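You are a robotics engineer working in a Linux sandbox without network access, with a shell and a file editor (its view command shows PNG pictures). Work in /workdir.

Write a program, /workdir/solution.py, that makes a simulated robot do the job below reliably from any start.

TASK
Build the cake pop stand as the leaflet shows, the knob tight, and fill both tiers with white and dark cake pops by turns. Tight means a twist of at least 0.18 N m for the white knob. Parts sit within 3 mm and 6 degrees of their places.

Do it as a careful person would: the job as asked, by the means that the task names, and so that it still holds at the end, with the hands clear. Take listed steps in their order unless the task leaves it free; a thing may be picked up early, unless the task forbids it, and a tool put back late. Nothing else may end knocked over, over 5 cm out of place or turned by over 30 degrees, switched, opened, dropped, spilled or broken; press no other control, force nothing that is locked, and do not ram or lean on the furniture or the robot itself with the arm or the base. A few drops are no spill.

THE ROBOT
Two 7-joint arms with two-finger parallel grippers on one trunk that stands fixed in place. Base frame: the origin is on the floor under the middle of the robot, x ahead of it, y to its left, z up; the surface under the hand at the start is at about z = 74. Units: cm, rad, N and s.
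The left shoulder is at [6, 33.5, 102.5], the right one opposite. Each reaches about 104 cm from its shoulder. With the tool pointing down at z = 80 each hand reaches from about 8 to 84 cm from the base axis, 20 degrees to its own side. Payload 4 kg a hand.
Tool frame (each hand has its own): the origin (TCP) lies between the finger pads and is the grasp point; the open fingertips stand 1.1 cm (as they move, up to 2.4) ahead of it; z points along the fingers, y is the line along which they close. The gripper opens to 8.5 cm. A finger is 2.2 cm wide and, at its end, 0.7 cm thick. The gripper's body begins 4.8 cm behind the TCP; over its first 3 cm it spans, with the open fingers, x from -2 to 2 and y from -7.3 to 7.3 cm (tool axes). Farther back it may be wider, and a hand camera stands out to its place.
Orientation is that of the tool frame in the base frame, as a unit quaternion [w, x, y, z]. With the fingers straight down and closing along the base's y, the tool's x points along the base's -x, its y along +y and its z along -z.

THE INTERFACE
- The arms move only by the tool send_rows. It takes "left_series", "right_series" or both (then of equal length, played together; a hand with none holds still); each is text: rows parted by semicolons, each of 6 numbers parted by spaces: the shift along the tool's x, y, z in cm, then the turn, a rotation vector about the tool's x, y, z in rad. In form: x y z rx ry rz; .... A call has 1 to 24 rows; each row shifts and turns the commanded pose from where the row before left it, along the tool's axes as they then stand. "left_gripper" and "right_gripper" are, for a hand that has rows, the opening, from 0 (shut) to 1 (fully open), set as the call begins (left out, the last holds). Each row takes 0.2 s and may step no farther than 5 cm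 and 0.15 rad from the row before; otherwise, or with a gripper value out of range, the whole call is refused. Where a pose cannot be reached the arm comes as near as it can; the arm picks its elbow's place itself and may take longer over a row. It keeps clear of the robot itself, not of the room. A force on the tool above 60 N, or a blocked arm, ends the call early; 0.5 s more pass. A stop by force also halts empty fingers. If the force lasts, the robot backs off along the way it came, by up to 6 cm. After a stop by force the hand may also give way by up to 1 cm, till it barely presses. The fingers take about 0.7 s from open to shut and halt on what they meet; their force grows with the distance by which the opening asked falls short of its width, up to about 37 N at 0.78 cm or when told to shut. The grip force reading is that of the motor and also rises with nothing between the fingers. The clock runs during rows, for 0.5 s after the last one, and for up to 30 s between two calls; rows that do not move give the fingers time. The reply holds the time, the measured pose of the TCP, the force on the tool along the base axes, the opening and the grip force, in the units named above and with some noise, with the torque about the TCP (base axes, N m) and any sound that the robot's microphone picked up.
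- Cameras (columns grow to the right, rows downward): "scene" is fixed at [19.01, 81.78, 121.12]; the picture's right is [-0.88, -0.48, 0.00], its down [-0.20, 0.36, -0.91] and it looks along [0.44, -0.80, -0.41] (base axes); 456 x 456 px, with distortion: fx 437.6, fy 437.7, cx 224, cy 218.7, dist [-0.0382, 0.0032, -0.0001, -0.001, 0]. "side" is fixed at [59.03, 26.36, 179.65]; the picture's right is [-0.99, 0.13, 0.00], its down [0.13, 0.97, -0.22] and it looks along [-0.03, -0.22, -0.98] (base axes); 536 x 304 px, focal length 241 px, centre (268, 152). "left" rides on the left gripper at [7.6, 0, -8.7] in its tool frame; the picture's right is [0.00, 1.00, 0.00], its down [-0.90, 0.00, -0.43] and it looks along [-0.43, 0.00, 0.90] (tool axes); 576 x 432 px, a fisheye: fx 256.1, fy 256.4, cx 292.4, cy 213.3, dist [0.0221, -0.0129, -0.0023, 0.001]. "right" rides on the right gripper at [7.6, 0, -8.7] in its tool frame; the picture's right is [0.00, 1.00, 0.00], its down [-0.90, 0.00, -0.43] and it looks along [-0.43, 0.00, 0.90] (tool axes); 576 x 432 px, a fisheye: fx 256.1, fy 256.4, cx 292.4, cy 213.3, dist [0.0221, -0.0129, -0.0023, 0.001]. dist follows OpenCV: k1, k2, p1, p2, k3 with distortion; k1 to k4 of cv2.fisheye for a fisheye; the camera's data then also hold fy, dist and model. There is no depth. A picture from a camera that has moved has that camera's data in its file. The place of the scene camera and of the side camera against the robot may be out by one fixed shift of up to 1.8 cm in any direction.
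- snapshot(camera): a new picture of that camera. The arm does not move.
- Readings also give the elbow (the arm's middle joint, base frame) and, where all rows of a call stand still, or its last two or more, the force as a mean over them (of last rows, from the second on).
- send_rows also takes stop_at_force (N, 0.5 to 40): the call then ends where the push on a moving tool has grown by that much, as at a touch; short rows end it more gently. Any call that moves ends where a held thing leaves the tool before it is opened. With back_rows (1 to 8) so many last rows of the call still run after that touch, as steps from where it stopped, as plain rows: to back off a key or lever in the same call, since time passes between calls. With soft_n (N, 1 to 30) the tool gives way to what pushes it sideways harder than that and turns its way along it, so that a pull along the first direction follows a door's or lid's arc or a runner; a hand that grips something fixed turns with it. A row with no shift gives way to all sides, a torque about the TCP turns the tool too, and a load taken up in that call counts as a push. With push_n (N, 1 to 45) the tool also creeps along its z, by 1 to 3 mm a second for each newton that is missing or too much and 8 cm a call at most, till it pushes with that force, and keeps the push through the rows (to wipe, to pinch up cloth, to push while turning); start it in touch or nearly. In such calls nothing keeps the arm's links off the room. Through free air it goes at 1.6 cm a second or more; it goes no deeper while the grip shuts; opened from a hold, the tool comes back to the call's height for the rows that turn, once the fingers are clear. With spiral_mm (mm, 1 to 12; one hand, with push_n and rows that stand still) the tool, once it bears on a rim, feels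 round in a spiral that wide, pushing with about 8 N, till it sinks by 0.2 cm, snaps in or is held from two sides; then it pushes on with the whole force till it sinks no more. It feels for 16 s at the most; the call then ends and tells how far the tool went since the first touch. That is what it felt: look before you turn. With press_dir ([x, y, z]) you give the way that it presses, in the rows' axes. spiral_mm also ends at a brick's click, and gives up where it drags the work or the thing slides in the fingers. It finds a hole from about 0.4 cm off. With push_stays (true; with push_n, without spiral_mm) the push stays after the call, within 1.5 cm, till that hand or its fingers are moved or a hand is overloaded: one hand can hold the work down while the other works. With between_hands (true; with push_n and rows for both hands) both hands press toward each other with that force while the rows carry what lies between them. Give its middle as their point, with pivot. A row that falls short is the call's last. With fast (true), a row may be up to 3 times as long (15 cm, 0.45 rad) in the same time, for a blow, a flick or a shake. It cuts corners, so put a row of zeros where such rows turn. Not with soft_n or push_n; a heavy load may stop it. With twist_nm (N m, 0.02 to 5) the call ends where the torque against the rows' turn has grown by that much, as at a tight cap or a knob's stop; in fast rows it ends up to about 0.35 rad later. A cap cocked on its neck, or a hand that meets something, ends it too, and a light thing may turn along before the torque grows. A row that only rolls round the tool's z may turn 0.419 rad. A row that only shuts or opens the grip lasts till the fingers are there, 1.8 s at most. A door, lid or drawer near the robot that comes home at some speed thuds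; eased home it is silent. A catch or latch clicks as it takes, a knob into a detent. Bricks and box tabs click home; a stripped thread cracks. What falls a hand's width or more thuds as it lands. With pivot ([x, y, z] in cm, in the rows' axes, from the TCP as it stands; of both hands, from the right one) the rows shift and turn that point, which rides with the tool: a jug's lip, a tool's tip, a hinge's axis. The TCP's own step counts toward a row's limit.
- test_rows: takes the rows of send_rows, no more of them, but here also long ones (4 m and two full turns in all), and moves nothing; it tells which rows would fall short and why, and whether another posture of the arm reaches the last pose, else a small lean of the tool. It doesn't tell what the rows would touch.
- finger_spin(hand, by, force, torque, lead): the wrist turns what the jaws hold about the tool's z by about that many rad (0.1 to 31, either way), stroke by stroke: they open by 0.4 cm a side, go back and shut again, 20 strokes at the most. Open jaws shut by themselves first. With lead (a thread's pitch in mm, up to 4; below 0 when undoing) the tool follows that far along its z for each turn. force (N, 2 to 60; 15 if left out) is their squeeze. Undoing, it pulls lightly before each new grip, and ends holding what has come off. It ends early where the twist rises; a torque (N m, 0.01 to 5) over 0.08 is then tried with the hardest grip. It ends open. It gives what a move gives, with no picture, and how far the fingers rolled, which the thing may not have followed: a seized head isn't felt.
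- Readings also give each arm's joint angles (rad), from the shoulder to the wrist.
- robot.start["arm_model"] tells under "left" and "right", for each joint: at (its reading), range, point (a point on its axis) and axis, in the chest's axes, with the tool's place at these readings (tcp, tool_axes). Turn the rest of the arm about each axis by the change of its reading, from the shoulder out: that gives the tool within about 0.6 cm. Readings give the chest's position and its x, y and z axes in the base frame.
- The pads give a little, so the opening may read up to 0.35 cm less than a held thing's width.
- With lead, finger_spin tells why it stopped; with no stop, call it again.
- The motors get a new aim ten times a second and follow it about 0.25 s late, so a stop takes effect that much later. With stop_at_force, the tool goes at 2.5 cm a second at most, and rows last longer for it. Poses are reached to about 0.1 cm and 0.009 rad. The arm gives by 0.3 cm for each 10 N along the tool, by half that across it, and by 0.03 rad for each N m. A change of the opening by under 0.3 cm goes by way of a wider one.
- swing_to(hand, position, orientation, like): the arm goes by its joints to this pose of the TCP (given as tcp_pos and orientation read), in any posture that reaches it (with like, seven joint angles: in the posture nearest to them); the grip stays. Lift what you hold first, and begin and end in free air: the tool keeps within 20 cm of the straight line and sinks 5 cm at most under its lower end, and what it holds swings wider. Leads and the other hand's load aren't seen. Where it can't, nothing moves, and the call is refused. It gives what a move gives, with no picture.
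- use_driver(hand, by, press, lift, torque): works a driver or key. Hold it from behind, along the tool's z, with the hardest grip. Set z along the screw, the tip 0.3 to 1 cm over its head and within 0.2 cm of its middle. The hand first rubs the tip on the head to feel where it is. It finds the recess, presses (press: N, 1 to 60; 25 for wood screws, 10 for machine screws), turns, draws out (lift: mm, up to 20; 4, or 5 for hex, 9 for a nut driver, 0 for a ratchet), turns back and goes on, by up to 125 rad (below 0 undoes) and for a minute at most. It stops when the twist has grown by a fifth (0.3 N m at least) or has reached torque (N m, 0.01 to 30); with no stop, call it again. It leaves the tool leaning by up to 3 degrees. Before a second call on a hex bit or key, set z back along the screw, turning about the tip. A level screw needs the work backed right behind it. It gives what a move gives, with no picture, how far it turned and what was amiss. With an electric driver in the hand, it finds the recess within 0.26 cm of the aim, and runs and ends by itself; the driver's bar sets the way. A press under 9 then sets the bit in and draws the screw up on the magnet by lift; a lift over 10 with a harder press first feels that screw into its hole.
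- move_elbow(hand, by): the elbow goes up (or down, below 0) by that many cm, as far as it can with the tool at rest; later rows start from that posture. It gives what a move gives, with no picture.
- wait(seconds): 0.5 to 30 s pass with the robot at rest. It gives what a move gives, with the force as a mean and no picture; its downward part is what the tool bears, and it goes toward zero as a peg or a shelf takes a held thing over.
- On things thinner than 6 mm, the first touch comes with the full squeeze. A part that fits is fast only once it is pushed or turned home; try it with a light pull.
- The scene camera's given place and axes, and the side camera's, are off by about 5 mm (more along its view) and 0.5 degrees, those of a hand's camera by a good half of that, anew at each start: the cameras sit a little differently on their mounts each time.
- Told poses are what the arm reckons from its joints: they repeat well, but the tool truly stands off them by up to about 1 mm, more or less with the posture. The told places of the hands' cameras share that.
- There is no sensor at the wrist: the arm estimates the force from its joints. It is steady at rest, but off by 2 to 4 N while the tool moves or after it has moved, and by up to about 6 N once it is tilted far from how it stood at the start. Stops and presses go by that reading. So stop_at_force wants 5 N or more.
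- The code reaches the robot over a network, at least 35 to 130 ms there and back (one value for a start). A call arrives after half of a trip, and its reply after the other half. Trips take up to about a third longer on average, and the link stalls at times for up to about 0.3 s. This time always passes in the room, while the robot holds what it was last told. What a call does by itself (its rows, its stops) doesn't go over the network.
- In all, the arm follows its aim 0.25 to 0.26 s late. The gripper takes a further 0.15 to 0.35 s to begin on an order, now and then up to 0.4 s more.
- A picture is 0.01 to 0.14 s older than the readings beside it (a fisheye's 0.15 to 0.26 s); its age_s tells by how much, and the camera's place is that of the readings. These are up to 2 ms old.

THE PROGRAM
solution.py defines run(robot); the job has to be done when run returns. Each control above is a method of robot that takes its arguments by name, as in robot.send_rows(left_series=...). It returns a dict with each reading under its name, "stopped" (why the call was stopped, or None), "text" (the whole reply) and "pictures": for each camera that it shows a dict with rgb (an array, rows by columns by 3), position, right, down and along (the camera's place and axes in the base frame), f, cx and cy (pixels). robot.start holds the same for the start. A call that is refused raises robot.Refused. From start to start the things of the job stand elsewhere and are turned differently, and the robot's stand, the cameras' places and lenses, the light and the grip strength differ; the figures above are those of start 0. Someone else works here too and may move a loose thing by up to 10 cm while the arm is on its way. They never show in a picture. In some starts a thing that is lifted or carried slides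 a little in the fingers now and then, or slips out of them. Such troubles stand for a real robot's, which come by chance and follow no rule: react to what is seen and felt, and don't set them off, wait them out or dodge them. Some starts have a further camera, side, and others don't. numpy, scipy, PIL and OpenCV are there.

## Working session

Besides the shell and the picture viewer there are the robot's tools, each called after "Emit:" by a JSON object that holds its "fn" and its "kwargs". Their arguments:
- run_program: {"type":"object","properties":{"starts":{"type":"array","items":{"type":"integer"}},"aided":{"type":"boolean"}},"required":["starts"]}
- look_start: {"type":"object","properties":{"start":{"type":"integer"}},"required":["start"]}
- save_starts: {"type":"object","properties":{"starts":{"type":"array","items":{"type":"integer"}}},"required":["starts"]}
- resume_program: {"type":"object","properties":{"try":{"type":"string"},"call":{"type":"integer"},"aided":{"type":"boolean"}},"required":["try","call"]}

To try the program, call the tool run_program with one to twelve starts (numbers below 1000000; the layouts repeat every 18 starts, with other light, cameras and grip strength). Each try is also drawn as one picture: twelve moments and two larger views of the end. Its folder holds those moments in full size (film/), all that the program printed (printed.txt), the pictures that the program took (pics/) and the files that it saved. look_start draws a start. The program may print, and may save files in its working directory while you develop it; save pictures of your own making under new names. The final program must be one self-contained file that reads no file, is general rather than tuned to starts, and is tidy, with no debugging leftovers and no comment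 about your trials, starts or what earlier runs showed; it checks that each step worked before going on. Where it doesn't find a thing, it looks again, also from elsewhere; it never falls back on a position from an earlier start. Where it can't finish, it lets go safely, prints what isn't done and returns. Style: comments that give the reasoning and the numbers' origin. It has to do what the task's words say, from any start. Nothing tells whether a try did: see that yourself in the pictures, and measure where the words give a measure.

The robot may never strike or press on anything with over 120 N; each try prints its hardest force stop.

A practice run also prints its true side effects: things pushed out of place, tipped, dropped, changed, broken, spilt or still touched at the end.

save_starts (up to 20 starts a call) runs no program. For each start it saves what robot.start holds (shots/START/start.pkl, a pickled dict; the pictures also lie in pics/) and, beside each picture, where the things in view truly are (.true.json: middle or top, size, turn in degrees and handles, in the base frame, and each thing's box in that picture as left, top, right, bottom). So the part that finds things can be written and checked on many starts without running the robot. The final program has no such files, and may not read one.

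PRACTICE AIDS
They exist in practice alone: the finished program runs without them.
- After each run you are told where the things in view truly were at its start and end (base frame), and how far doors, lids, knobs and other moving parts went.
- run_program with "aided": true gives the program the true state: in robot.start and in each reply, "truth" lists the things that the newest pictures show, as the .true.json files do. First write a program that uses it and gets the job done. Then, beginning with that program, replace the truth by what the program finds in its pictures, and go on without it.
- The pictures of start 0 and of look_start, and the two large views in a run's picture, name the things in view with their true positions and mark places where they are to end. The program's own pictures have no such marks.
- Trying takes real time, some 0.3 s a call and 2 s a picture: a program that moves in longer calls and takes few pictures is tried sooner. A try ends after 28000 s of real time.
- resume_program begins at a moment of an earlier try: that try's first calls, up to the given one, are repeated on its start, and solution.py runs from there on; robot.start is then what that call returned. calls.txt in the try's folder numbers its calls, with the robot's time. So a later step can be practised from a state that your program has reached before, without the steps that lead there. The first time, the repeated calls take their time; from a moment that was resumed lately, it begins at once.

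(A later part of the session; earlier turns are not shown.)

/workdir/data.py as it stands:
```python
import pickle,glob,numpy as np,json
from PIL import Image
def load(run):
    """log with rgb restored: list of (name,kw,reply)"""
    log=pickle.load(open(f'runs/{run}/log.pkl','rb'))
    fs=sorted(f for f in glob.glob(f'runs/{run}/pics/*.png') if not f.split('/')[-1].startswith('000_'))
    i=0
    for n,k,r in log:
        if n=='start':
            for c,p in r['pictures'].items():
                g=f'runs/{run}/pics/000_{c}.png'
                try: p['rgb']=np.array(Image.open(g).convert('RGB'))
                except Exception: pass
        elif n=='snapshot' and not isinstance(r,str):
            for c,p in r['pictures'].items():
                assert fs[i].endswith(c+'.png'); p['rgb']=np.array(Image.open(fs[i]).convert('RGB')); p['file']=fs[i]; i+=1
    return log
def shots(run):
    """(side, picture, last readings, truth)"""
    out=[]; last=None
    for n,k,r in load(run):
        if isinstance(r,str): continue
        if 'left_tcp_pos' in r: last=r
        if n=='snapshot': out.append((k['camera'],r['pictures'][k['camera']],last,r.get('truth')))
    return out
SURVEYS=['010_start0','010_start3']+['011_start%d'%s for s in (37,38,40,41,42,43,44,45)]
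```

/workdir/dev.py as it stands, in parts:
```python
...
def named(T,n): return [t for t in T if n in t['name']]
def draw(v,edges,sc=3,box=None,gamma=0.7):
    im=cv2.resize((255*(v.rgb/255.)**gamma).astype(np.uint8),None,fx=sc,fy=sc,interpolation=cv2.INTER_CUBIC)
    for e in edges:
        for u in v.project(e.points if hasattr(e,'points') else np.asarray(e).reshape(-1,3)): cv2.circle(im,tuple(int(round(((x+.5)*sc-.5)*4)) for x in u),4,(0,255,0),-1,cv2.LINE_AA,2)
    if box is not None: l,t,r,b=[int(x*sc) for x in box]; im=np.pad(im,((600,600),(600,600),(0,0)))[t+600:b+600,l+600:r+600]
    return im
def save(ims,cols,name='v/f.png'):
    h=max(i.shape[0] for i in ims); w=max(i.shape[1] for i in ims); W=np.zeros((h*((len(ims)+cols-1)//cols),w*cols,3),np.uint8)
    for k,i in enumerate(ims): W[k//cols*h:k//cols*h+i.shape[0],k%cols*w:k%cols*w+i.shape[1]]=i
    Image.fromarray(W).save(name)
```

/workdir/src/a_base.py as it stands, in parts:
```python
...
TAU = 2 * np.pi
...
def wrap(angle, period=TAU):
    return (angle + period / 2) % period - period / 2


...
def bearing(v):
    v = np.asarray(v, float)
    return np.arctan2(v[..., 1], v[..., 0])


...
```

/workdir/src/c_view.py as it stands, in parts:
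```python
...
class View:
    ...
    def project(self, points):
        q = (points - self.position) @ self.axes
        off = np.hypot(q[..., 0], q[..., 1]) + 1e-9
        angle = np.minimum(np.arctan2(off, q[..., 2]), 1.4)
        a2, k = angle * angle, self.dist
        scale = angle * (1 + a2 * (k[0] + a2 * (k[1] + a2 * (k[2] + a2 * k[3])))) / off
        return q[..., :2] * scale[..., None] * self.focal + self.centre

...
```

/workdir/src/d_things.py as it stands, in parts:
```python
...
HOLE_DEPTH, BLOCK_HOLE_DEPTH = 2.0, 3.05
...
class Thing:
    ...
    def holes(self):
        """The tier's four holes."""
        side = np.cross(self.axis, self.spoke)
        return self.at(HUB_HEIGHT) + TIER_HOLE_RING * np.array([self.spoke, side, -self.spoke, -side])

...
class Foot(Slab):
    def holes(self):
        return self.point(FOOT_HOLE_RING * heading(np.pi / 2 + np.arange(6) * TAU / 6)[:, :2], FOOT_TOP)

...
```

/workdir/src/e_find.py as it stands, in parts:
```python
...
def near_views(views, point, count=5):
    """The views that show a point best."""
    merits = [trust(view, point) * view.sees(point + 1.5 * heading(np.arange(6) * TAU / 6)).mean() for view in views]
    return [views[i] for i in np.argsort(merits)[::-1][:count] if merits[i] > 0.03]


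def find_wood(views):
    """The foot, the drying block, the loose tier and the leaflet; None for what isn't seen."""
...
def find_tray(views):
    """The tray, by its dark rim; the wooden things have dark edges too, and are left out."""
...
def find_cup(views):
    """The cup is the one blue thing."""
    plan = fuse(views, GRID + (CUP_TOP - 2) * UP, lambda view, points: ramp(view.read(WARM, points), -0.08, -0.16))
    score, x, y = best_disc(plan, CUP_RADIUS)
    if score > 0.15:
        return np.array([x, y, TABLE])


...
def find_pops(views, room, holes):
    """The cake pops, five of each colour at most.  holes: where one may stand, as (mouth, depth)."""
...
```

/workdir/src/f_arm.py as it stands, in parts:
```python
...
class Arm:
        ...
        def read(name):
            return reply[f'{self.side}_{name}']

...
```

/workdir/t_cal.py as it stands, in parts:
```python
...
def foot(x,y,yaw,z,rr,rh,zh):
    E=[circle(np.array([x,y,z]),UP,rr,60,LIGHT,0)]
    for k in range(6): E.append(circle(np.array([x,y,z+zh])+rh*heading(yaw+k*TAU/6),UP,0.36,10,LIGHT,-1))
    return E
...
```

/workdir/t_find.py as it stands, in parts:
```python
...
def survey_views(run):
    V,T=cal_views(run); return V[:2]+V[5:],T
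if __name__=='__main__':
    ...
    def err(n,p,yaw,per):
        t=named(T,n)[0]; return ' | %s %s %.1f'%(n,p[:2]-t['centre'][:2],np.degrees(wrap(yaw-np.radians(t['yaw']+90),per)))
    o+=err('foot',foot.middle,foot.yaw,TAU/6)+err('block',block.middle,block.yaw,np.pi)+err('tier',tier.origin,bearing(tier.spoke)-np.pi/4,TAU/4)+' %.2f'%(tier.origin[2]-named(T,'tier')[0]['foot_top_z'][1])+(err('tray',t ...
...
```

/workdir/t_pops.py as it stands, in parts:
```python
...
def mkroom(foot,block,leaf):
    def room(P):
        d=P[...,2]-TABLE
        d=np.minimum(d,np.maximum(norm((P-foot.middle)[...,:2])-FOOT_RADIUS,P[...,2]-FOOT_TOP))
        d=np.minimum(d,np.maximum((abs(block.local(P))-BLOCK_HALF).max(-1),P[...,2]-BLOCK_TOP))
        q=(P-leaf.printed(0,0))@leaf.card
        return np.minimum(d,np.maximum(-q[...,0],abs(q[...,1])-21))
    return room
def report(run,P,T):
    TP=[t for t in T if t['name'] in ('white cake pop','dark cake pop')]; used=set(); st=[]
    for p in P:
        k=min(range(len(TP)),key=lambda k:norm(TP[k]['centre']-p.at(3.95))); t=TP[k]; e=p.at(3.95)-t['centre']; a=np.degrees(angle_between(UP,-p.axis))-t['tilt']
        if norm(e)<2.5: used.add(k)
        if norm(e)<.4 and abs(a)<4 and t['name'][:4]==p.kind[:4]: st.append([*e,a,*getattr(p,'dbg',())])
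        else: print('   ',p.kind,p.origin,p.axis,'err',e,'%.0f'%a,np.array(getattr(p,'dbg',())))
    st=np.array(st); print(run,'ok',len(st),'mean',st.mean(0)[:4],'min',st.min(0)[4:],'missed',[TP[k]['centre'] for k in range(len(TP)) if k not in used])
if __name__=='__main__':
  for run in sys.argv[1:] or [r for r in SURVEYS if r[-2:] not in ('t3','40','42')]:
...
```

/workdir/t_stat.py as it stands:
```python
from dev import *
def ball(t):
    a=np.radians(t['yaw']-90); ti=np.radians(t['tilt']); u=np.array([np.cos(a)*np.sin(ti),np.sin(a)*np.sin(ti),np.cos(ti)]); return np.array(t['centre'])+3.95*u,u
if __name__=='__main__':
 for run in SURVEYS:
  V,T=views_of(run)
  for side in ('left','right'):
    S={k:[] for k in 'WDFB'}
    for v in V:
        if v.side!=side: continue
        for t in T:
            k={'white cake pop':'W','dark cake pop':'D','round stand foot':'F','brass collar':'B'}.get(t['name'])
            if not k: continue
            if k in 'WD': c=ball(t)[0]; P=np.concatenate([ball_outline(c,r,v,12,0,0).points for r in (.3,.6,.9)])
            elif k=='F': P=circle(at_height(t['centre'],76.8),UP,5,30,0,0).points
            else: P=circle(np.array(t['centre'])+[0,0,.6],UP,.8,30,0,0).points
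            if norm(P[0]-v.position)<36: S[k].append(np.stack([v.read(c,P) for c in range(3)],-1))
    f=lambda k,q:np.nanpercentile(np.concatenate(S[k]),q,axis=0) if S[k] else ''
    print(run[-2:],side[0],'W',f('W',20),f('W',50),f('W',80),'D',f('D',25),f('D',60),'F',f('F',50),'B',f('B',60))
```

Emit:
{"fn": "run_program", "kwargs": {"starts": [39,58,60,46,47,48,49,50,51,52,53], "aided": true}}

```text
start 39: the program ran to its end; ended at 59 s after 36 calls; force stops 0; side effects: none; picture: runs/012_start39/film.png
truly, at the start (base frame, cm): round stand foot middle [58.8, -5.8, 80.7], turned -92.0 degrees; white column middle [49.8, 11.1, 76.0], turned -118.0 degrees; upper tier middle [59.7, 23.0, 76.6], turned 118.0 degrees; brass collar middle [70.4, 29.7, 75.0], turned -130.0 degrees; white cake pop middle [48.6, -23.4, 75.0], turned 153.0 degrees; dark cake pop middle [40.3, -32.2, 75.0], turned 10.0 degrees; white cake pop middle [46.9, -31.1, 75.0], turned -72.0 degrees; dark cake pop middle [62.4, -19.0, 80.0], turned -90.0 degrees; white cake pop middle [62.5, -25.9, 80.0], turned -90.0 degrees; dark cake pop middle [62.3, -40.0, 80.0], turned -90.0 degrees; white cake pop middle [62.4, -33.1, 80.0], turned -90.0 degrees; dark cake pop middle [69.3, -29.4, 80.0], turned -90.0 degrees; white cake pop middle [69.4, -36.5, 80.0], turned -90.0 degrees; dark cake pop middle [69.3, -22.4, 80.0], turned -90.0 degrees; white knob middle [68.4, 13.0, 75.9], turned -90.0 degrees; drying block middle [62.4, -29.5, 75.8], turned -90.0 degrees
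truly, at the end (base frame, cm): round stand foot middle [58.8, -5.8, 80.7], turned -92.0 degrees; white column middle [49.8, 11.1, 76.0], turned -118.0 degrees; upper tier middle [59.7, 23.0, 76.6], turned 118.0 degrees; brass collar middle [70.4, 29.7, 75.0], turned -130.0 degrees; white cake pop middle [48.6, -23.4, 75.0], turned 153.0 degrees; dark cake pop middle [40.3, -32.2, 75.0], turned 10.0 degrees; white cake pop middle [46.9, -31.1, 75.0], turned -72.0 degrees; dark cake pop middle [62.4, -19.0, 80.0], turned -90.0 degrees; white cake pop middle [62.5, -25.9, 80.0], turned -90.0 degrees; dark cake pop middle [62.3, -40.0, 80.0], turned -90.0 degrees; white cake pop middle [62.4, -33.1, 80.0], turned -90.0 degrees; dark cake pop middle [69.3, -29.4, 80.0], turned -90.0 degrees; white cake pop middle [69.4, -36.5, 80.0], turned -90.0 degrees; dark cake pop middle [69.3, -22.4, 80.0], turned -90.0 degrees; white knob middle [68.4, 13.0, 75.9], turned -90.0 degrees; drying block middle [62.4, -29.5, 75.8], turned -90.0 degrees
l [ 0.407  0.641 -0.295  0.862  0.175  1.658  2.513] [-0.105  0.15   0.04   1.716 -0.003  1.278  0.145]
r [-0.806  0.518 -1.433  1.459  0.511  1.6    2.552] [-0.19   0.15  -0.059  1.716  0.01   1.276  0.129]

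start 58: the program ran to its end; ended at 61 s after 36 calls; force stops 0; side effects: none; picture: runs/012_start58/film.png
truly, at the start (base frame, cm): round stand foot middle [65.0, 15.8, 80.7], turned -99.0 degrees; white column middle [67.1, 34.2, 76.4], turned 118.0 degrees; upper tier middle [70.0, 44.8, 76.6], turned -25.0 degrees; brass collar middle [59.1, 37.4, 75.0], turned -92.0 degrees; white cake pop middle [46.2, 0.5, 75.0], turned -81.0 degrees; dark cake pop middle [53.7, -25.4, 75.0], turned -81.0 degrees; white cake pop middle [55.8, -7.4, 75.0], turned -176.0 degrees; dark cake pop middle [67.4, 1.0, 80.0], turned -90.0 degrees; white cake pop middle [67.4, -5.9, 80.0], turned -90.0 degrees; dark cake pop middle [67.3, -20.0, 80.0], turned -90.0 degrees; white cake pop middle [67.4, -13.1, 80.0], turned -90.0 degrees; dark cake pop middle [74.3, -9.4, 80.0], turned -90.0 degrees; white cake pop middle [74.4, -16.5, 80.0], turned -90.0 degrees; dark cake pop middle [74.3, -2.4, 80.0], turned -90.0 degrees; white knob middle [75.9, 32.8, 75.9], turned 158.0 degrees; drying block middle [67.4, -9.5, 75.8], turned -90.0 degrees
truly, at the end (base frame, cm): round stand foot middle [65.0, 15.8, 80.7], turned -99.0 degrees; white column middle [67.1, 34.2, 76.4], turned 118.0 degrees; upper tier middle [70.0, 44.8, 76.6], turned -25.0 degrees; brass collar middle [59.1, 37.4, 75.0], turned -92.0 degrees; white cake pop middle [46.2, 0.5, 75.0], turned -81.0 degrees; dark cake pop middle [53.7, -25.4, 75.0], turned -81.0 degrees; white cake pop middle [55.8, -7.4, 75.0], turned -176.0 degrees; dark cake pop middle [67.4, 1.0, 80.0], turned -90.0 degrees; white cake pop middle [67.4, -5.9, 80.0], turned -90.0 degrees; dark cake pop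 middle [67.3, -20.0, 80.0], turned -90.0 degrees; white cake pop middle [67.4, -13.1, 80.0], turned -90.0 degrees; dark cake pop middle [74.3, -9.4, 80.0], turned -90.0 degrees; white cake pop middle [74.4, -16.5, 80.0], turned -90.0 degrees; dark cake pop middle [74.3, -2.4, 80.0], turned -90.0 degrees; white knob middle [75.9, 32.8, 75.9], turned 158.0 degrees; stand parts tray middle [67.7, 40.1, 74.5], turned -91.0 degrees
l [-0.166  0.169 -0.588  1.529  0.094  1.471  2.716] [-0.194  0.152 -0.059  1.714  0.005  1.278  0.138]
r [-0.089  0.553 -0.735  1.375  0.37   1.351  2.492] [-0.18   0.154 -0.047  1.71   0.009  1.279  0.133]

start 60: the program ran to its end; ended at 59 s after 36 calls; force stops 0; side effects: none; picture: runs/012_start60/film.png
truly, at the start (base frame, cm): round stand foot middle [62.2, 0.4, 80.7], turned -94.0 degrees; white column middle [54.3, 24.1, 76.0], turned 88.0 degrees; upper tier middle [67.9, 30.0, 76.6], turned -88.0 degrees; brass collar middle [63.2, 21.6, 75.0], turned -44.0 degrees; white cake pop middle [58.2, -16.7, 79.5], turned 110.0 degrees; dark cake pop middle [57.1, -34.0, 75.0], turned 0.0 degrees; white cake pop middle [47.4, -27.0, 75.0], turned 168.0 degrees; dark cake pop middle [67.4, -14.0, 80.0], turned -90.0 degrees; white cake pop middle [67.5, -20.9, 80.0], turned -90.0 degrees; dark cake pop middle [67.3, -35.0, 80.0], turned -90.0 degrees; white cake pop middle [67.4, -28.1, 80.0], turned -90.0 degrees; dark cake pop middle [80.0, -25.3, 75.0], turned -175.0 degrees; white cake pop middle [85.4, -36.4, 75.0], turned 116.0 degrees; dark cake pop middle [74.3, -17.4, 80.0], turned -90.0 degrees; white knob middle [73.6, 21.7, 75.9], turned 149.0 degrees; drying block middle [67.4, -24.5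, 75.8], turned -90.0 degrees
truly, at the end (base frame, cm): round stand foot middle [62.2, 0.4, 80.7], turned -94.0 degrees; white column middle [54.3, 24.1, 76.0], turned 88.0 degrees; upper tier middle [67.9, 30.0, 76.6], turned -88.0 degrees; brass collar middle [63.2, 21.6, 75.0], turned -44.0 degrees; white cake pop middle [58.2, -16.7, 79.5], turned 110.0 degrees; dark cake pop middle [57.1, -34.0, 75.0], turned 0.0 degrees; white cake pop middle [47.4, -27.0, 75.0], turned 168.0 degrees; dark cake pop middle [67.4, -14.0, 80.0], turned -90.0 degrees; white cake pop middle [67.5, -20.9, 80.0], turned -90.0 degrees; dark cake pop middle [67.3, -35.0, 80.0], turned -90.0 degrees; white cake pop middle [67.4, -28.1, 80.0], turned -90.0 degrees; dark cake pop middle [80.0, -25.3, 75.0], turned -175.0 degrees; white cake pop middle [85.4, -36.4, 75.0], turned 116.0 degrees; dark cake pop middle [74.3, -17.4, 80.0], turned -90.0 degrees; white knob middle [73.6, 21.7, 75.9], turned 149.0 degrees; drying block middle [67.4, -24.5, 75.8], turned -90.0 degrees
l [ 0.209  0.347 -0.454  1.295  0.15   1.532  2.496] [-0.066  0.148  0.084  1.719 -0.009  1.276  0.148]
r [-0.796  0.52  -1.428  1.461  0.515  1.595  2.546] [-0.188  0.152 -0.061  1.714  0.016  1.278  0.127]

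start 46: the program ran to its end; ended at 59 s after 36 calls; force stops 0; side effects: none; picture: runs/012_start46/film.png
truly, at the start (base frame, cm): round stand foot middle [60.5, 19.7, 80.7], turned -90.0 degrees; white column middle [53.0, 46.6, 76.4], turned 49.0 degrees; upper tier middle [61.7, 48.9, 76.6], turned -177.0 degrees; brass collar middle [75.2, 49.0, 74.6], turned -103.0 degrees; white cake pop middle [47.2, -1.6, 75.0], turned -142.0 degrees; dark cake pop middle [41.6, -11.6, 75.0], turned 6.0 degrees; white cake pop middle [55.3, -4.5, 80.0], turned -90.0 degrees; dark cake pop middle [62.4, 6.0, 80.0], turned -90.0 degrees; white cake pop middle [62.4, -0.9, 80.0], turned -90.0 degrees; dark cake pop middle [62.3, -15.0, 80.0], turned -90.0 degrees; white cake pop middle [62.4, -8.1, 80.0], turned -90.0 degrees; dark cake pop middle [69.3, -4.4, 80.0], turned -90.0 degrees; white cake pop middle [69.4, -11.5, 80.0], turned -90.0 degrees; dark cake pop middle [72.4, 6.0, 75.0], turned 28.0 degrees; white knob middle [64.9, 38.6, 75.9], turned -90.0 degrees; drying block middle [62.4, -4.5, 75.8], turned -90.0 degrees
truly, at the end (base frame, cm): round stand foot middle [60.5, 19.7, 80.7], turned -90.0 degrees; white column middle [53.0, 46.6, 76.4], turned 49.0 degrees; upper tier middle [61.7, 48.9, 76.6], turned -177.0 degrees; brass collar middle [75.2, 49.0, 74.6], turned -103.0 degrees; white cake pop middle [47.2, -1.6, 75.0], turned -142.0 degrees; dark cake pop middle [41.6, -11.6, 75.0], turned 6.0 degrees; white cake pop middle [55.3, -4.5, 80.0], turned -90.0 degrees; dark cake pop middle [62.4, 6.0, 80.0], turned -90.0 degrees; white cake pop middle [62.4, -0.9, 80.0], turned -90.0 degrees; dark cake pop middle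 [62.3, -15.0, 80.0], turned -90.0 degrees; white cake pop middle [62.4, -8.1, 80.0], turned -90.0 degrees; dark cake pop middle [69.3, -4.4, 80.0], turned -90.0 degrees; white cake pop middle [69.4, -11.5, 80.0], turned -90.0 degrees; dark cake pop middle [72.4, 6.0, 75.0], turned 28.0 degrees; white knob middle [64.9, 38.6, 75.9], turned -90.0 degrees; stand parts tray middle [58.8, 45.5, 74.5], turned -90.0 degrees
l [ 2.196 -0.709  1.393  1.621  0.7    1.648  2.347] [-0.084  0.148  0.072  1.717 -0.014  1.278  0.161]
r [ 0.044  0.6   -0.646  1.312  0.356  1.344  2.457] [-0.106  0.148  0.038  1.716 -0.003  1.279  0.143]

start 47: the program ran to its end; ended at 59 s after 36 calls; force stops 0; side effects: none; picture: runs/012_start47/film.png
truly, at the start (base frame, cm): round stand foot middle [62.6, 11.2, 80.7], turned -95.0 degrees; white column middle [61.0, 29.0, 76.4], turned -80.0 degrees; upper tier middle [66.3, 39.9, 76.6], turned 78.0 degrees; brass collar middle [66.9, 30.1, 75.0], turned -80.0 degrees; white cake pop middle [45.1, -4.9, 75.0], turned 21.0 degrees; dark cake pop middle [58.3, -21.2, 77.8], turned -63.0 degrees; white cake pop middle [60.3, -14.6, 80.0], turned -90.0 degrees; dark cake pop middle [67.4, -4.0, 80.0], turned -90.0 degrees; white cake pop middle [67.4, -10.9, 80.0], turned -90.0 degrees; dark cake pop middle [67.3, -25.1, 80.0], turned -90.0 degrees; white cake pop middle [67.4, -18.1, 80.0], turned -90.0 degrees; dark cake pop middle [74.3, -14.4, 80.0], turned -90.0 degrees; white cake pop middle [84.0, -19.0, 75.0], turned 179.0 degrees; dark cake pop middle [74.3, -7.4, 80.0], turned -90.0 degrees; white knob middle [72.8, 31.2, 75.9], turned -80.0 degrees; drying block middle [67.4, -14.5, 75.8], turned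 -90.0 degrees
truly, at the end (base frame, cm): round stand foot middle [62.6, 11.2, 80.7], turned -95.0 degrees; white column middle [61.0, 29.0, 76.4], turned -80.0 degrees; upper tier middle [66.3, 39.9, 76.6], turned 78.0 degrees; brass collar middle [66.9, 30.1, 75.0], turned -80.0 degrees; white cake pop middle [45.1, -4.9, 75.0], turned 21.0 degrees; dark cake pop middle [58.3, -21.2, 77.8], turned -63.0 degrees; white cake pop middle [60.3, -14.6, 80.0], turned -90.0 degrees; dark cake pop middle [67.4, -4.0, 80.0], turned -90.0 degrees; white cake pop middle [67.4, -10.9, 80.0], turned -90.0 degrees; dark cake pop middle [67.3, -25.1, 80.0], turned -90.0 degrees; white cake pop middle [67.4, -18.1, 80.0], turned -90.0 degrees; dark cake pop middle [74.3, -14.4, 80.0], turned -90.0 degrees; white cake pop middle [84.0, -19.0, 75.0], turned 179.0 degrees; dark cake pop middle [74.3, -7.4, 80.0], turned -90.0 degrees; white knob middle [72.8, 31.2, 75.9], turned -80.0 degrees; stand parts tray middle [65.7, 37.0, 74.5], turned -80.0 degrees
l [-0.496  0.677 -1.278  1.531  0.653  1.421  2.323] [-0.136  0.152  0.009  1.714 -0.003  1.279  0.145]
r [-0.257  0.545 -0.915  1.405  0.431  1.4    2.482] [-0.169  0.152 -0.033  1.716  0.005  1.278  0.136]

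start 48: the program ran to its end; ended at 61 s after 36 calls; force stops 0; side effects: none; picture: runs/012_start48/film.png
truly, at the start (base frame, cm): round stand foot middle [59.5, 16.5, 80.7], turned -87.0 degrees; white column middle [69.8, 36.6, 76.4], turned -84.0 degrees; upper tier middle [58.8, 46.1, 76.6], turned -163.0 degrees; brass collar middle [68.5, 43.6, 75.0], turned -2.0 degrees; white cake pop middle [51.1, -3.2, 75.0], turned 5.0 degrees; dark cake pop middle [55.3, -16.4, 80.0], turned -90.0 degrees; white cake pop middle [55.3, -9.5, 80.0], turned -90.0 degrees; dark cake pop middle [62.4, 1.0, 80.0], turned -90.0 degrees; white cake pop middle [62.4, -5.9, 80.0], turned -90.0 degrees; dark cake pop middle [62.3, -20.0, 80.0], turned -90.0 degrees; white cake pop middle [62.4, -13.1, 80.0], turned -90.0 degrees; dark cake pop middle [81.3, -11.6, 75.0], turned -108.0 degrees; white cake pop middle [77.7, -22.4, 75.0], turned 180.0 degrees; dark cake pop middle [69.3, -2.4, 80.0], turned -90.0 degrees; white knob middle [75.0, 40.4, 75.5], turned 9.0 degrees; drying block middle [62.4, -9.5, 75.8], turned -90.0 degrees
truly, at the end (base frame, cm): round stand foot middle [59.5, 16.5, 80.7], turned -87.0 degrees; white column middle [69.8, 36.6, 76.4], turned -84.0 degrees; upper tier middle [58.8, 46.1, 76.6], turned -163.0 degrees; brass collar middle [68.5, 43.6, 75.0], turned -2.0 degrees; white cake pop middle [51.1, -3.2, 75.0], turned 5.0 degrees; dark cake pop middle [55.3, -16.4, 80.0], turned -90.0 degrees; white cake pop middle [55.3, -9.5, 80.0], turned -90.0 degrees; dark cake pop middle [62.4, 1.0, 80.0], turned -90.0 degrees; white cake pop middle [62.4, -5.9, 80.0], turned -90.0 degrees; dark cake pop middle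 [62.3, -20.0, 80.0], turned -90.0 degrees; white cake pop middle [62.4, -13.1, 80.0], turned -90.0 degrees; dark cake pop middle [81.3, -11.6, 75.0], turned -108.0 degrees; white cake pop middle [77.7, -22.4, 75.0], turned 180.0 degrees; dark cake pop middle [69.3, -2.4, 80.0], turned -90.0 degrees; white knob middle [75.0, 40.4, 75.5], turned 9.0 degrees; stand parts tray middle [62.4, 40.1, 74.5], turned -90.0 degrees
l [-0.162  0.246 -0.686  1.56   0.159  1.391  2.604] [-0.159  0.152 -0.017  1.714  0.002  1.279  0.145]
r [ 0.038  0.59  -0.681  1.241  0.36   1.429  2.459] [-0.136  0.15   0.007  1.717 -0.002  1.276  0.141]

start 49: the program ran to its end; ended at 60 s after 36 calls; force stops 0; side effects: none; picture: runs/012_start49/film.png
truly, at the start (base frame, cm): round stand foot middle [62.0, 21.1, 80.7], turned -90.0 degrees; white column middle [44.9, 35.9, 76.0], turned 64.0 degrees; upper tier middle [66.2, 52.3, 76.6], turned -149.0 degrees; brass collar middle [63.4, 40.4, 75.0], turned 88.0 degrees; white cake pop middle [60.5, 2.6, 80.0], turned -90.0 degrees; dark cake pop middle [58.5, -9.5, 77.9], turned -61.0 degrees; white cake pop middle [60.3, -4.5, 80.0], turned -90.0 degrees; dark cake pop middle [67.4, 6.0, 80.0], turned -90.0 degrees; white cake pop middle [67.4, -0.9, 80.0], turned -90.0 degrees; dark cake pop middle [67.3, -15.0, 80.0], turned -90.0 degrees; white cake pop middle [67.4, -8.1, 80.0], turned -90.0 degrees; dark cake pop middle [83.1, -6.3, 75.0], turned 95.0 degrees; white cake pop middle [83.2, -17.4, 75.0], turned 101.0 degrees; dark cake pop middle [74.3, 2.6, 80.0], turned -90.0 degrees; white knob middle [74.6, 40.6, 75.9], turned -164.0 degrees; churn bridge middle [58.1, -71.5, 79.3], turned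 -90.0 degrees
truly, at the end (base frame, cm): round stand foot middle [62.0, 21.1, 80.7], turned -90.0 degrees; white column middle [44.9, 35.9, 76.0], turned 64.0 degrees; upper tier middle [66.2, 52.3, 76.6], turned -149.0 degrees; brass collar middle [63.4, 40.4, 75.0], turned 88.0 degrees; white cake pop middle [60.5, 2.6, 80.0], turned -90.0 degrees; dark cake pop middle [58.5, -9.5, 77.9], turned -61.0 degrees; white cake pop middle [60.3, -4.5, 80.0], turned -90.0 degrees; dark cake pop middle [67.4, 6.0, 80.0], turned -90.0 degrees; white cake pop middle [67.4, -0.9, 80.0], turned -90.0 degrees; dark cake pop middle [67.3, -15.0, 80.0], turned -90.0 degrees; white cake pop middle [67.4, -8.1, 80.0], turned -90.0 degrees; dark cake pop middle [83.1, -6.3, 75.0], turned 95.0 degrees; white cake pop middle [83.2, -17.4, 75.0], turned 101.0 degrees; dark cake pop middle [74.3, 2.6, 80.0], turned -90.0 degrees; white knob middle [74.6, 40.6, 75.9], turned -164.0 degrees; stand parts tray middle [66.1, 46.6, 74.5], turned -89.0 degrees
l [-0.728  0.476 -1.567  1.539  0.475  1.595  2.311] [-0.145  0.152 -0.005  1.714  0.002  1.278  0.14 ]
r [-0.386  0.412  0.403  1.346 -0.159  1.417 -2.358] [-0.154  0.148 -0.014  1.717  0.003  1.276  0.14 ]

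start 50: the program ran to its end; ended at 59 s after 36 calls; force stops 0; side effects: none; picture: runs/012_start50/film.png
truly, at the start (base frame, cm): round stand foot middle [54.5, 5.8, 80.7], turned -90.0 degrees; white column middle [54.4, 25.3, 76.4], turned 81.0 degrees; upper tier middle [65.7, 36.2, 76.6], turned -14.0 degrees; brass collar middle [62.4, 25.1, 75.0], turned -84.0 degrees; white cake pop middle [47.2, -11.2, 75.0], turned -157.0 degrees; dark cake pop middle [43.3, -31.9, 75.0], turned -118.0 degrees; white cake pop middle [46.3, -19.5, 75.0], turned 7.0 degrees; dark cake pop middle [62.4, -9.0, 80.0], turned -90.0 degrees; white cake pop middle [62.4, -15.9, 80.0], turned -90.0 degrees; dark cake pop middle [62.4, -30.1, 80.0], turned -90.0 degrees; white cake pop middle [62.4, -23.1, 80.0], turned -90.0 degrees; dark cake pop middle [69.3, -19.4, 80.0], turned -90.0 degrees; white cake pop middle [69.4, -26.5, 80.0], turned -90.0 degrees; dark cake pop middle [73.1, -14.8, 75.0], turned 171.0 degrees; white knob middle [68.3, 25.7, 75.9], turned -84.0 degrees; drying block middle [62.4, -19.5, 75.8], turned -90.0 degrees
truly, at the end (base frame, cm): round stand foot middle [54.5, 5.8, 80.7], turned -90.0 degrees; white column middle [54.4, 25.3, 76.4], turned 81.0 degrees; upper tier middle [65.7, 36.2, 76.6], turned -14.0 degrees; brass collar middle [62.4, 25.1, 75.0], turned -84.0 degrees; white cake pop middle [47.2, -11.2, 75.0], turned -157.0 degrees; dark cake pop middle [43.3, -31.9, 75.0], turned -118.0 degrees; white cake pop middle [46.3, -19.5, 75.0], turned 7.0 degrees; dark cake pop middle [62.4, -9.0, 80.0], turned -90.0 degrees; white cake pop middle [62.4, -15.9, 80.0], turned -90.0 degrees; dark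 cake pop middle [62.4, -30.1, 80.0], turned -90.0 degrees; white cake pop middle [62.4, -23.1, 80.0], turned -90.0 degrees; dark cake pop middle [69.3, -19.4, 80.0], turned -90.0 degrees; white cake pop middle [69.4, -26.5, 80.0], turned -90.0 degrees; dark cake pop middle [73.1, -14.8, 75.0], turned 171.0 degrees; white knob middle [68.3, 25.7, 75.9], turned -84.0 degrees; stand parts tray middle [61.7, 32.1, 74.5], turned -84.0 degrees
l [ 0.178  0.408 -0.541  1.414  0.209  1.377  2.417] [-0.113  0.148  0.033  1.716 -0.003  1.278  0.15 ]
r [-0.407  0.223 -0.906  1.566  0.176  1.438  2.632] [-0.176  0.15  -0.037  1.716  0.003  1.276  0.138]

start 51: the program ran to its end; ended at 60 s after 36 calls; force stops 0; side effects: none; picture: runs/012_start51/film.png
truly, at the start (base frame, cm): round stand foot middle [54.9, 1.2, 80.7], turned -92.0 degrees; white column middle [48.4, 28.5, 76.0], turned -68.0 degrees; upper tier middle [60.0, 30.1, 76.6], turned -88.0 degrees; brass collar middle [40.4, 16.8, 74.6], turned 107.0 degrees; white cake pop middle [55.5, -17.4, 80.0], turned -90.0 degrees; dark cake pop middle [52.1, -36.2, 75.0], turned 11.0 degrees; white cake pop middle [46.7, -23.2, 75.0], turned 111.0 degrees; dark cake pop middle [62.4, -14.0, 80.0], turned -90.0 degrees; white cake pop middle [62.4, -20.9, 80.0], turned -90.0 degrees; dark cake pop middle [62.3, -35.1, 80.0], turned -90.0 degrees; white cake pop middle [62.4, -28.1, 80.0], turned -90.0 degrees; dark cake pop middle [69.3, -24.4, 80.0], turned -90.0 degrees; white cake pop middle [69.4, -31.4, 80.0], turned -90.0 degrees; dark cake pop middle [72.3, -14.2, 75.0], turned 17.0 degrees; white knob middle [67.8, 18.3, 75.9], turned -99.0 degrees; drying block middle [62.4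, -24.5, 75.8], turned -90.0 degrees
truly, at the end (base frame, cm): round stand foot middle [54.9, 1.2, 80.7], turned -92.0 degrees; white column middle [48.4, 28.5, 76.0], turned -68.0 degrees; upper tier middle [60.0, 30.1, 76.6], turned -88.0 degrees; brass collar middle [40.4, 16.8, 74.6], turned 107.0 degrees; white cake pop middle [55.5, -17.4, 80.0], turned -90.0 degrees; dark cake pop middle [52.1, -36.2, 75.0], turned 11.0 degrees; white cake pop middle [46.7, -23.2, 75.0], turned 111.0 degrees; dark cake pop middle [62.4, -14.0, 80.0], turned -90.0 degrees; white cake pop middle [62.4, -20.9, 80.0], turned -90.0 degrees; dark cake pop middle [62.3, -35.1, 80.0], turned -90.0 degrees; white cake pop middle [62.4, -28.1, 80.0], turned -90.0 degrees; dark cake pop middle [69.3, -24.4, 80.0], turned -90.0 degrees; white cake pop middle [69.4, -31.4, 80.0], turned -90.0 degrees; dark cake pop middle [72.3, -14.2, 75.0], turned 17.0 degrees; white knob middle [67.8, 18.3, 75.9], turned -99.0 degrees; stand parts tray middle [60.2, 25.9, 74.5], turned -88.0 degrees
l [ 0.391  0.419 -0.325  1.239  0.129  1.503  2.445] [-0.103  0.148  0.047  1.717 -0.009  1.276  0.15 ]
r [ 0.52   0.44   0.932  1.484 -0.354  1.395 -2.714] [-0.068  0.15   0.086  1.717 -0.016  1.279  0.159]

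start 52: the program ran to its end; ended at 61 s after 36 calls; force stops 0; side effects: none; picture: runs/012_start52/film.png
truly, at the start (base frame, cm): round stand foot middle [56.7, 6.0, 80.7], turned -91.0 degrees; white column middle [50.3, 21.7, 76.0], turned 171.0 degrees; upper tier middle [58.7, 35.8, 76.6], turned 87.0 degrees; brass collar middle [41.1, 31.3, 74.6], turned 113.0 degrees; white cake pop middle [50.5, -11.5, 75.0], turned 12.0 degrees; dark cake pop middle [50.3, -34.8, 75.0], turned 55.0 degrees; white cake pop middle [46.8, -22.8, 75.0], turned 13.0 degrees; dark cake pop middle [62.4, -9.0, 80.0], turned -90.0 degrees; white cake pop middle [62.4, -15.9, 80.0], turned -90.0 degrees; dark cake pop middle [62.3, -30.0, 80.0], turned -90.0 degrees; white cake pop middle [62.4, -23.1, 80.0], turned -90.0 degrees; dark cake pop middle [69.3, -19.4, 80.0], turned -90.0 degrees; white cake pop middle [77.8, -21.2, 75.0], turned -141.0 degrees; dark cake pop middle [71.3, -6.7, 75.0], turned -11.0 degrees; white knob middle [67.7, 24.9, 75.9], turned 29.0 degrees; drying block middle [62.4, -19.5, 75.8], turned -90.0 degrees
truly, at the end (base frame, cm): round stand foot middle [56.7, 6.0, 80.7], turned -91.0 degrees; white column middle [50.3, 21.7, 76.0], turned 171.0 degrees; upper tier middle [58.7, 35.8, 76.6], turned 87.0 degrees; brass collar middle [41.1, 31.3, 74.6], turned 113.0 degrees; white cake pop middle [50.5, -11.5, 75.0], turned 12.0 degrees; dark cake pop middle [50.3, -34.8, 75.0], turned 55.0 degrees; white cake pop middle [46.8, -22.8, 75.0], turned 13.0 degrees; dark cake pop middle [62.4, -9.0, 80.0], turned -90.0 degrees; white cake pop middle [62.4, -15.9, 80.0], turned -90.0 degrees; dark cake pop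 middle [62.3, -30.0, 80.0], turned -90.0 degrees; white cake pop middle [62.4, -23.1, 80.0], turned -90.0 degrees; dark cake pop middle [69.3, -19.4, 80.0], turned -90.0 degrees; white cake pop middle [77.8, -21.2, 75.0], turned -141.0 degrees; dark cake pop middle [71.3, -6.7, 75.0], turned -11.0 degrees; white knob middle [67.7, 24.9, 75.9], turned 29.0 degrees; stand parts tray middle [62.4, 30.0, 74.5], turned -90.0 degrees
l [ 0.131  0.379 -0.543  1.482  0.197  1.339  2.454] [-0.11   0.148  0.037  1.717 -0.005  1.276  0.15 ]
r [-0.672  0.623 -1.407  1.525  0.614  1.513  2.405] [-0.19   0.154 -0.056  1.71   0.009  1.279  0.133]

start 53: the program ran to its end; ended at 58 s after 36 calls; force stops 0; side effects: none; picture: runs/012_start53/film.png
truly, at the start (base frame, cm): round stand foot middle [61.7, 16.5, 80.7], turned -88.0 degrees; white column middle [86.5, 40.1, 76.0], turned 108.0 degrees; upper tier middle [71.1, 41.2, 76.6], turned -3.0 degrees; brass collar middle [59.7, 45.2, 75.0], turned -175.0 degrees; white cake pop middle [60.5, -2.4, 80.0], turned -90.0 degrees; dark cake pop middle [45.7, -12.7, 75.0], turned -11.0 degrees; white cake pop middle [53.1, -8.1, 75.0], turned 171.0 degrees; dark cake pop middle [67.4, 1.0, 80.0], turned -90.0 degrees; white cake pop middle [67.4, -5.9, 80.0], turned -90.0 degrees; dark cake pop middle [67.3, -20.1, 80.0], turned -90.0 degrees; white cake pop middle [67.4, -13.1, 80.0], turned -90.0 degrees; dark cake pop middle [74.3, -9.4, 80.0], turned -90.0 degrees; white cake pop middle [81.4, -16.7, 75.0], turned 2.0 degrees; dark cake pop middle [74.9, 4.0, 75.0], turned 98.0 degrees; white knob middle [73.4, 33.0, 75.9], turned -90.0 degrees; drying block middle [67.4, -9.5, 75.8],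 turned -90.0 degrees
truly, at the end (base frame, cm): round stand foot middle [61.7, 16.5, 80.7], turned -88.0 degrees; white column middle [86.5, 40.1, 76.0], turned 108.0 degrees; upper tier middle [71.1, 41.2, 76.6], turned -3.0 degrees; brass collar middle [59.7, 45.2, 75.0], turned -175.0 degrees; white cake pop middle [60.5, -2.4, 80.0], turned -90.0 degrees; dark cake pop middle [45.7, -12.7, 75.0], turned -11.0 degrees; white cake pop middle [53.1, -8.1, 75.0], turned 171.0 degrees; dark cake pop middle [67.4, 1.0, 80.0], turned -90.0 degrees; white cake pop middle [67.4, -5.9, 80.0], turned -90.0 degrees; dark cake pop middle [67.3, -20.1, 80.0], turned -90.0 degrees; white cake pop middle [67.4, -13.1, 80.0], turned -90.0 degrees; dark cake pop middle [74.3, -9.4, 80.0], turned -90.0 degrees; white cake pop middle [81.4, -16.7, 75.0], turned 2.0 degrees; dark cake pop middle [74.9, 4.0, 75.0], turned 98.0 degrees; white knob middle [73.4, 33.0, 75.9], turned -90.0 degrees; stand parts tray middle [67.4, 40.0, 74.5], turned -90.0 degrees
l [ 2.327 -0.876  1.471  1.632  0.871  1.606  2.274] [-0.089  0.15   0.061  1.716 -0.009  1.278  0.15 ]
r [-0.171  0.548 -0.827  1.377  0.401  1.388  2.485] [-0.188  0.154 -0.056  1.712  0.01   1.279  0.129]
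```

```bash
cd /workdir; python3 - <<'E'
s=open('data.py').read()
s=s[:s.index('SURVEYS=')]+"SURVEYS=sorted(['010_start0']+['011_start%d'%s for s in (37,38,41,43,44,45)]+['012_start%d'%s for s in (39,58,60,46,47,48,49,50,51,52,53)],key=lambda r:int(r[9:])%18)\n"
open('data.py','w').write(s)
s=open('t_find.py').read()
s=s[:s.index("if __name__")].replace("return V[:2]+V[5:],T","return (V if run>'012' else V[:2]+V[5:]),T")
open('t_find.py','w').write(s)
E
cat > t_all.py <<'E'
from t_pops import *
for run in SURVEYS[int(sys.argv[1])::2]:
    if run<'012': continue
    V,T=survey_views(run); foot,block,tier,leaf=find_wood(V); tray=find_tray(V); cup=find_cup(V)
    def err(n,p,yaw,per):
        t=named(T,n)[0]; return ' | %s %s %.1f'%(n,p[:2]-t['centre'][:2],np.degrees(wrap(yaw-np.radians(t['yaw']+90),per)))
    o=run[-2:]+err('foot',foot.middle,foot.yaw,TAU/6)+err('block',block.middle,block.yaw,np.pi)+err('tier',tier.origin,bearing(tier.spoke)-np.pi/4,TAU/4)+(err('tray',tray.middle,tray.yaw,np.pi) if tray else 'NO TRAY')
    print(o,leaf and leaf.values,cup,[t['centre'][:2] for t in named(T,'cup')+named(T,'mug')])
    report(run,find_pops(V,mkroom(foot,block,leaf),[(h,BLOCK_HOLE_DEPTH) for h in block.holes()]),T)
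E
export OMP_NUM_THREADS=1 OPENBLAS_NUM_THREADS=1; (python3 t_all.py 0 > v/o0 2>&1 & python3 t_all.py 1 > v/o1 2>&1; wait); cat v/o0 v/o1 | grep -v -E '^012_start[0-9]+ (left|right).* 0\.9[0-9]$' | cut -c1-230
```

```text
58 | foot [ 0.14 -0.06] -0.3 | block [0.18 0.24] -0.1 | tier [ 0.04 -0.01] -0.2 | tray [ 0.11 -0.06] 0.5 [80.48 13.49 -0.04] [85.25 51.25 74.  ] []
    white [42.6  -0.02 75.86] [ 0.98  0.16 -0.11] err [0.27 0.1  0.44] 2 [0.64 0.61 0.93]
012_start58 ok 9 mean [0.13 0.15 0.19 0.35] min [0.4  0.81 0.73] missed []
012_start60 right [ 0.2  -0.   -0.17] [ 0.07  0.   -0.1 ] 0.89
60 | foot [-0.    0.02] 0.5 | block [0.03 0.02] 0.1 | tier [-0.03  0.01] 0.3 | tray [0.   0.03] 0.4 [80.4   6.    0.02] [86.5  39.25 74.  ] []
012_start60 ok 10 mean [-0.04  0.02  0.08  0.25] min [0.47 0.42 0.78] missed []
46 | foot [-0.08  0.07] -0.1 | block [0.01 0.05] 0.0 | tier [-0.03  0.12] 0.2 | tray [0.02 0.06] 0.3 [76.76 18.98  0.06] [81.  55.5 74. ] []
012_start46 ok 10 mean [-0.    0.02  0.01  0.26] min [0.39 0.26 0.73] missed []
48 | foot [0.05 0.11] 0.4 | block [-0.06  0.02] -0.2 | tier [0.04 0.06] -0.1 | tray [0.13 0.09] -0.0 [77.94 15.4   0.01] [81.25 51.75 74.  ] []
012_start48 ok 10 mean [-0.05 -0.06  0.04  0.49] min [0.4  0.46 0.61] missed []
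50 | foot [0.13 0.06] -0.1 | block [0.15 0.14] 0.0 | tier [0.11 0.02] -0.3 | tray [ 0.16 -0.  ] -0.2 [74.4  15.15  0.  ] [84.25 46.5  74.  ] []
    dark [ 73.92 -10.93  75.77] [-0.13 -0.98  0.15] err [0.3  0.   1.38] 17 [0.55 0.24 0.7 ]
012_start50 ok 9 mean [0.13 0.08 0.2  0.56] min [0.4  0.78 0.85] missed []
52 | foot [-0.07 -0.04] 0.4 | block [-0.02  0.12] 0.0 | tier [-0.03 -0.05] -0.5 | tray [ 0.   -0.07] 0.1 [76.99  6.73  0.07] [84.25 46.25 74.  ] []
012_start52 ok 10 mean [-0.02  0.06  0.15  1.1 ] min [0.33 0.21 0.61] missed []
39 | foot [-0.17 -0.06] -0.0 | block [-0.1   0.04] 0.1 | tier [0.1  0.01] -0.0 | tray [0.17 0.  ] 0.0 [76.68 -1.87  0.01] [84.75 35.25 74.  ] []
012_start39 ok 10 mean [-0.13  0.04  0.09  0.3 ] min [0.41 0.66 0.81] missed []
47 | foot [-0.13  0.05] -0.3 | block [0.05 0.02] -0.0 | tier [-0.22  0.06] -0.1 | tray [-0.13  0.01] 0.2 [79.69 12.4  -0.04] [85.75 47.75 74.  ] []
    white [46.31 -8.46 75.52] [-0.32  0.94 -0.07] err [-0.06  0.17  0.25] 4 [0.56 0.8  0.82]
012_start47 ok 9 mean [ 0.01  0.01 -0.    0.63] min [0.43 0.58 0.75] missed []
49 | foot [-0.11  0.1 ] 0.4 | block [-0.1   0.07] -0.0 | tier [-0.21  0.15] -0.8 | tray [-0.17 -0.03] 0.8 [82.34 20.07  0.01] [84.5 55.  74. ] []
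012_start49 ok 10 mean [-0.06  0.04 -0.07  0.8 ] min [0.32 0.55 0.74] missed []
51 | foot [-0.04  0.07] -0.3 | block [0.08 0.08] 0.0 | tier [-0.    0.05] -0.0 | tray [-0.04  0.05] -0.1 [78.54 -3.01  0.  ] [84.5  40.75 74.  ] []
    dark [ 71.27 -10.49  75.64] [ 0.28 -0.96 -0.02] err [ 0.09 -0.08  0.56] 7 [0.52 0.26 0.71]
012_start51 ok 9 mean [0.04 0.04 0.11 0.27] min [0.4  0.81 0.8 ] missed []
53 | foot [ 0.13 -0.01] 0.2 | block [0.12 0.02] 0.1 | tier [0.12 0.05] -0.2 | tray [0.18 0.06] -0.0 [82.55 13.73 -0.02] [85.25 51.5  74.  ] []
    white [ 81.45 -20.46  75.9 ] [-0.02  0.99 -0.11] err [-0.02  0.17  0.48] 2 [0.51 0.69 0.89]
    dark [71.83  6.22 75.74] [ 0.73 -0.34  0.59] err [-0.19  0.87  3.08] 44 [0.56 0.13 0.63]
012_start53 ok 8 mean [0.09 0.03 0.15 0.4 ] min [0.33 0.83 0.79] missed [[74.9, 4.0, 75.0]]
```

```bash
cd /workdir; cat > t_show.py <<'E'
from t_pops import *
ims=[]
for run,c in (('012_start50',[73.2,-14,75.5]),('012_start51',[72.3,-14,75.5]),('012_start53',[74.5,4,75.5])):
    V,T=survey_views(run); c=np.array(c)
    for v in near_views(V,c,4):
        u=v.project(c); ims.append(draw(v,[],2,(u[0]-75,u[1]-65,u[0]+75,u[1]+65)))
save(ims,4)
E
python3 t_show.py
```

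```text
(no output)
```

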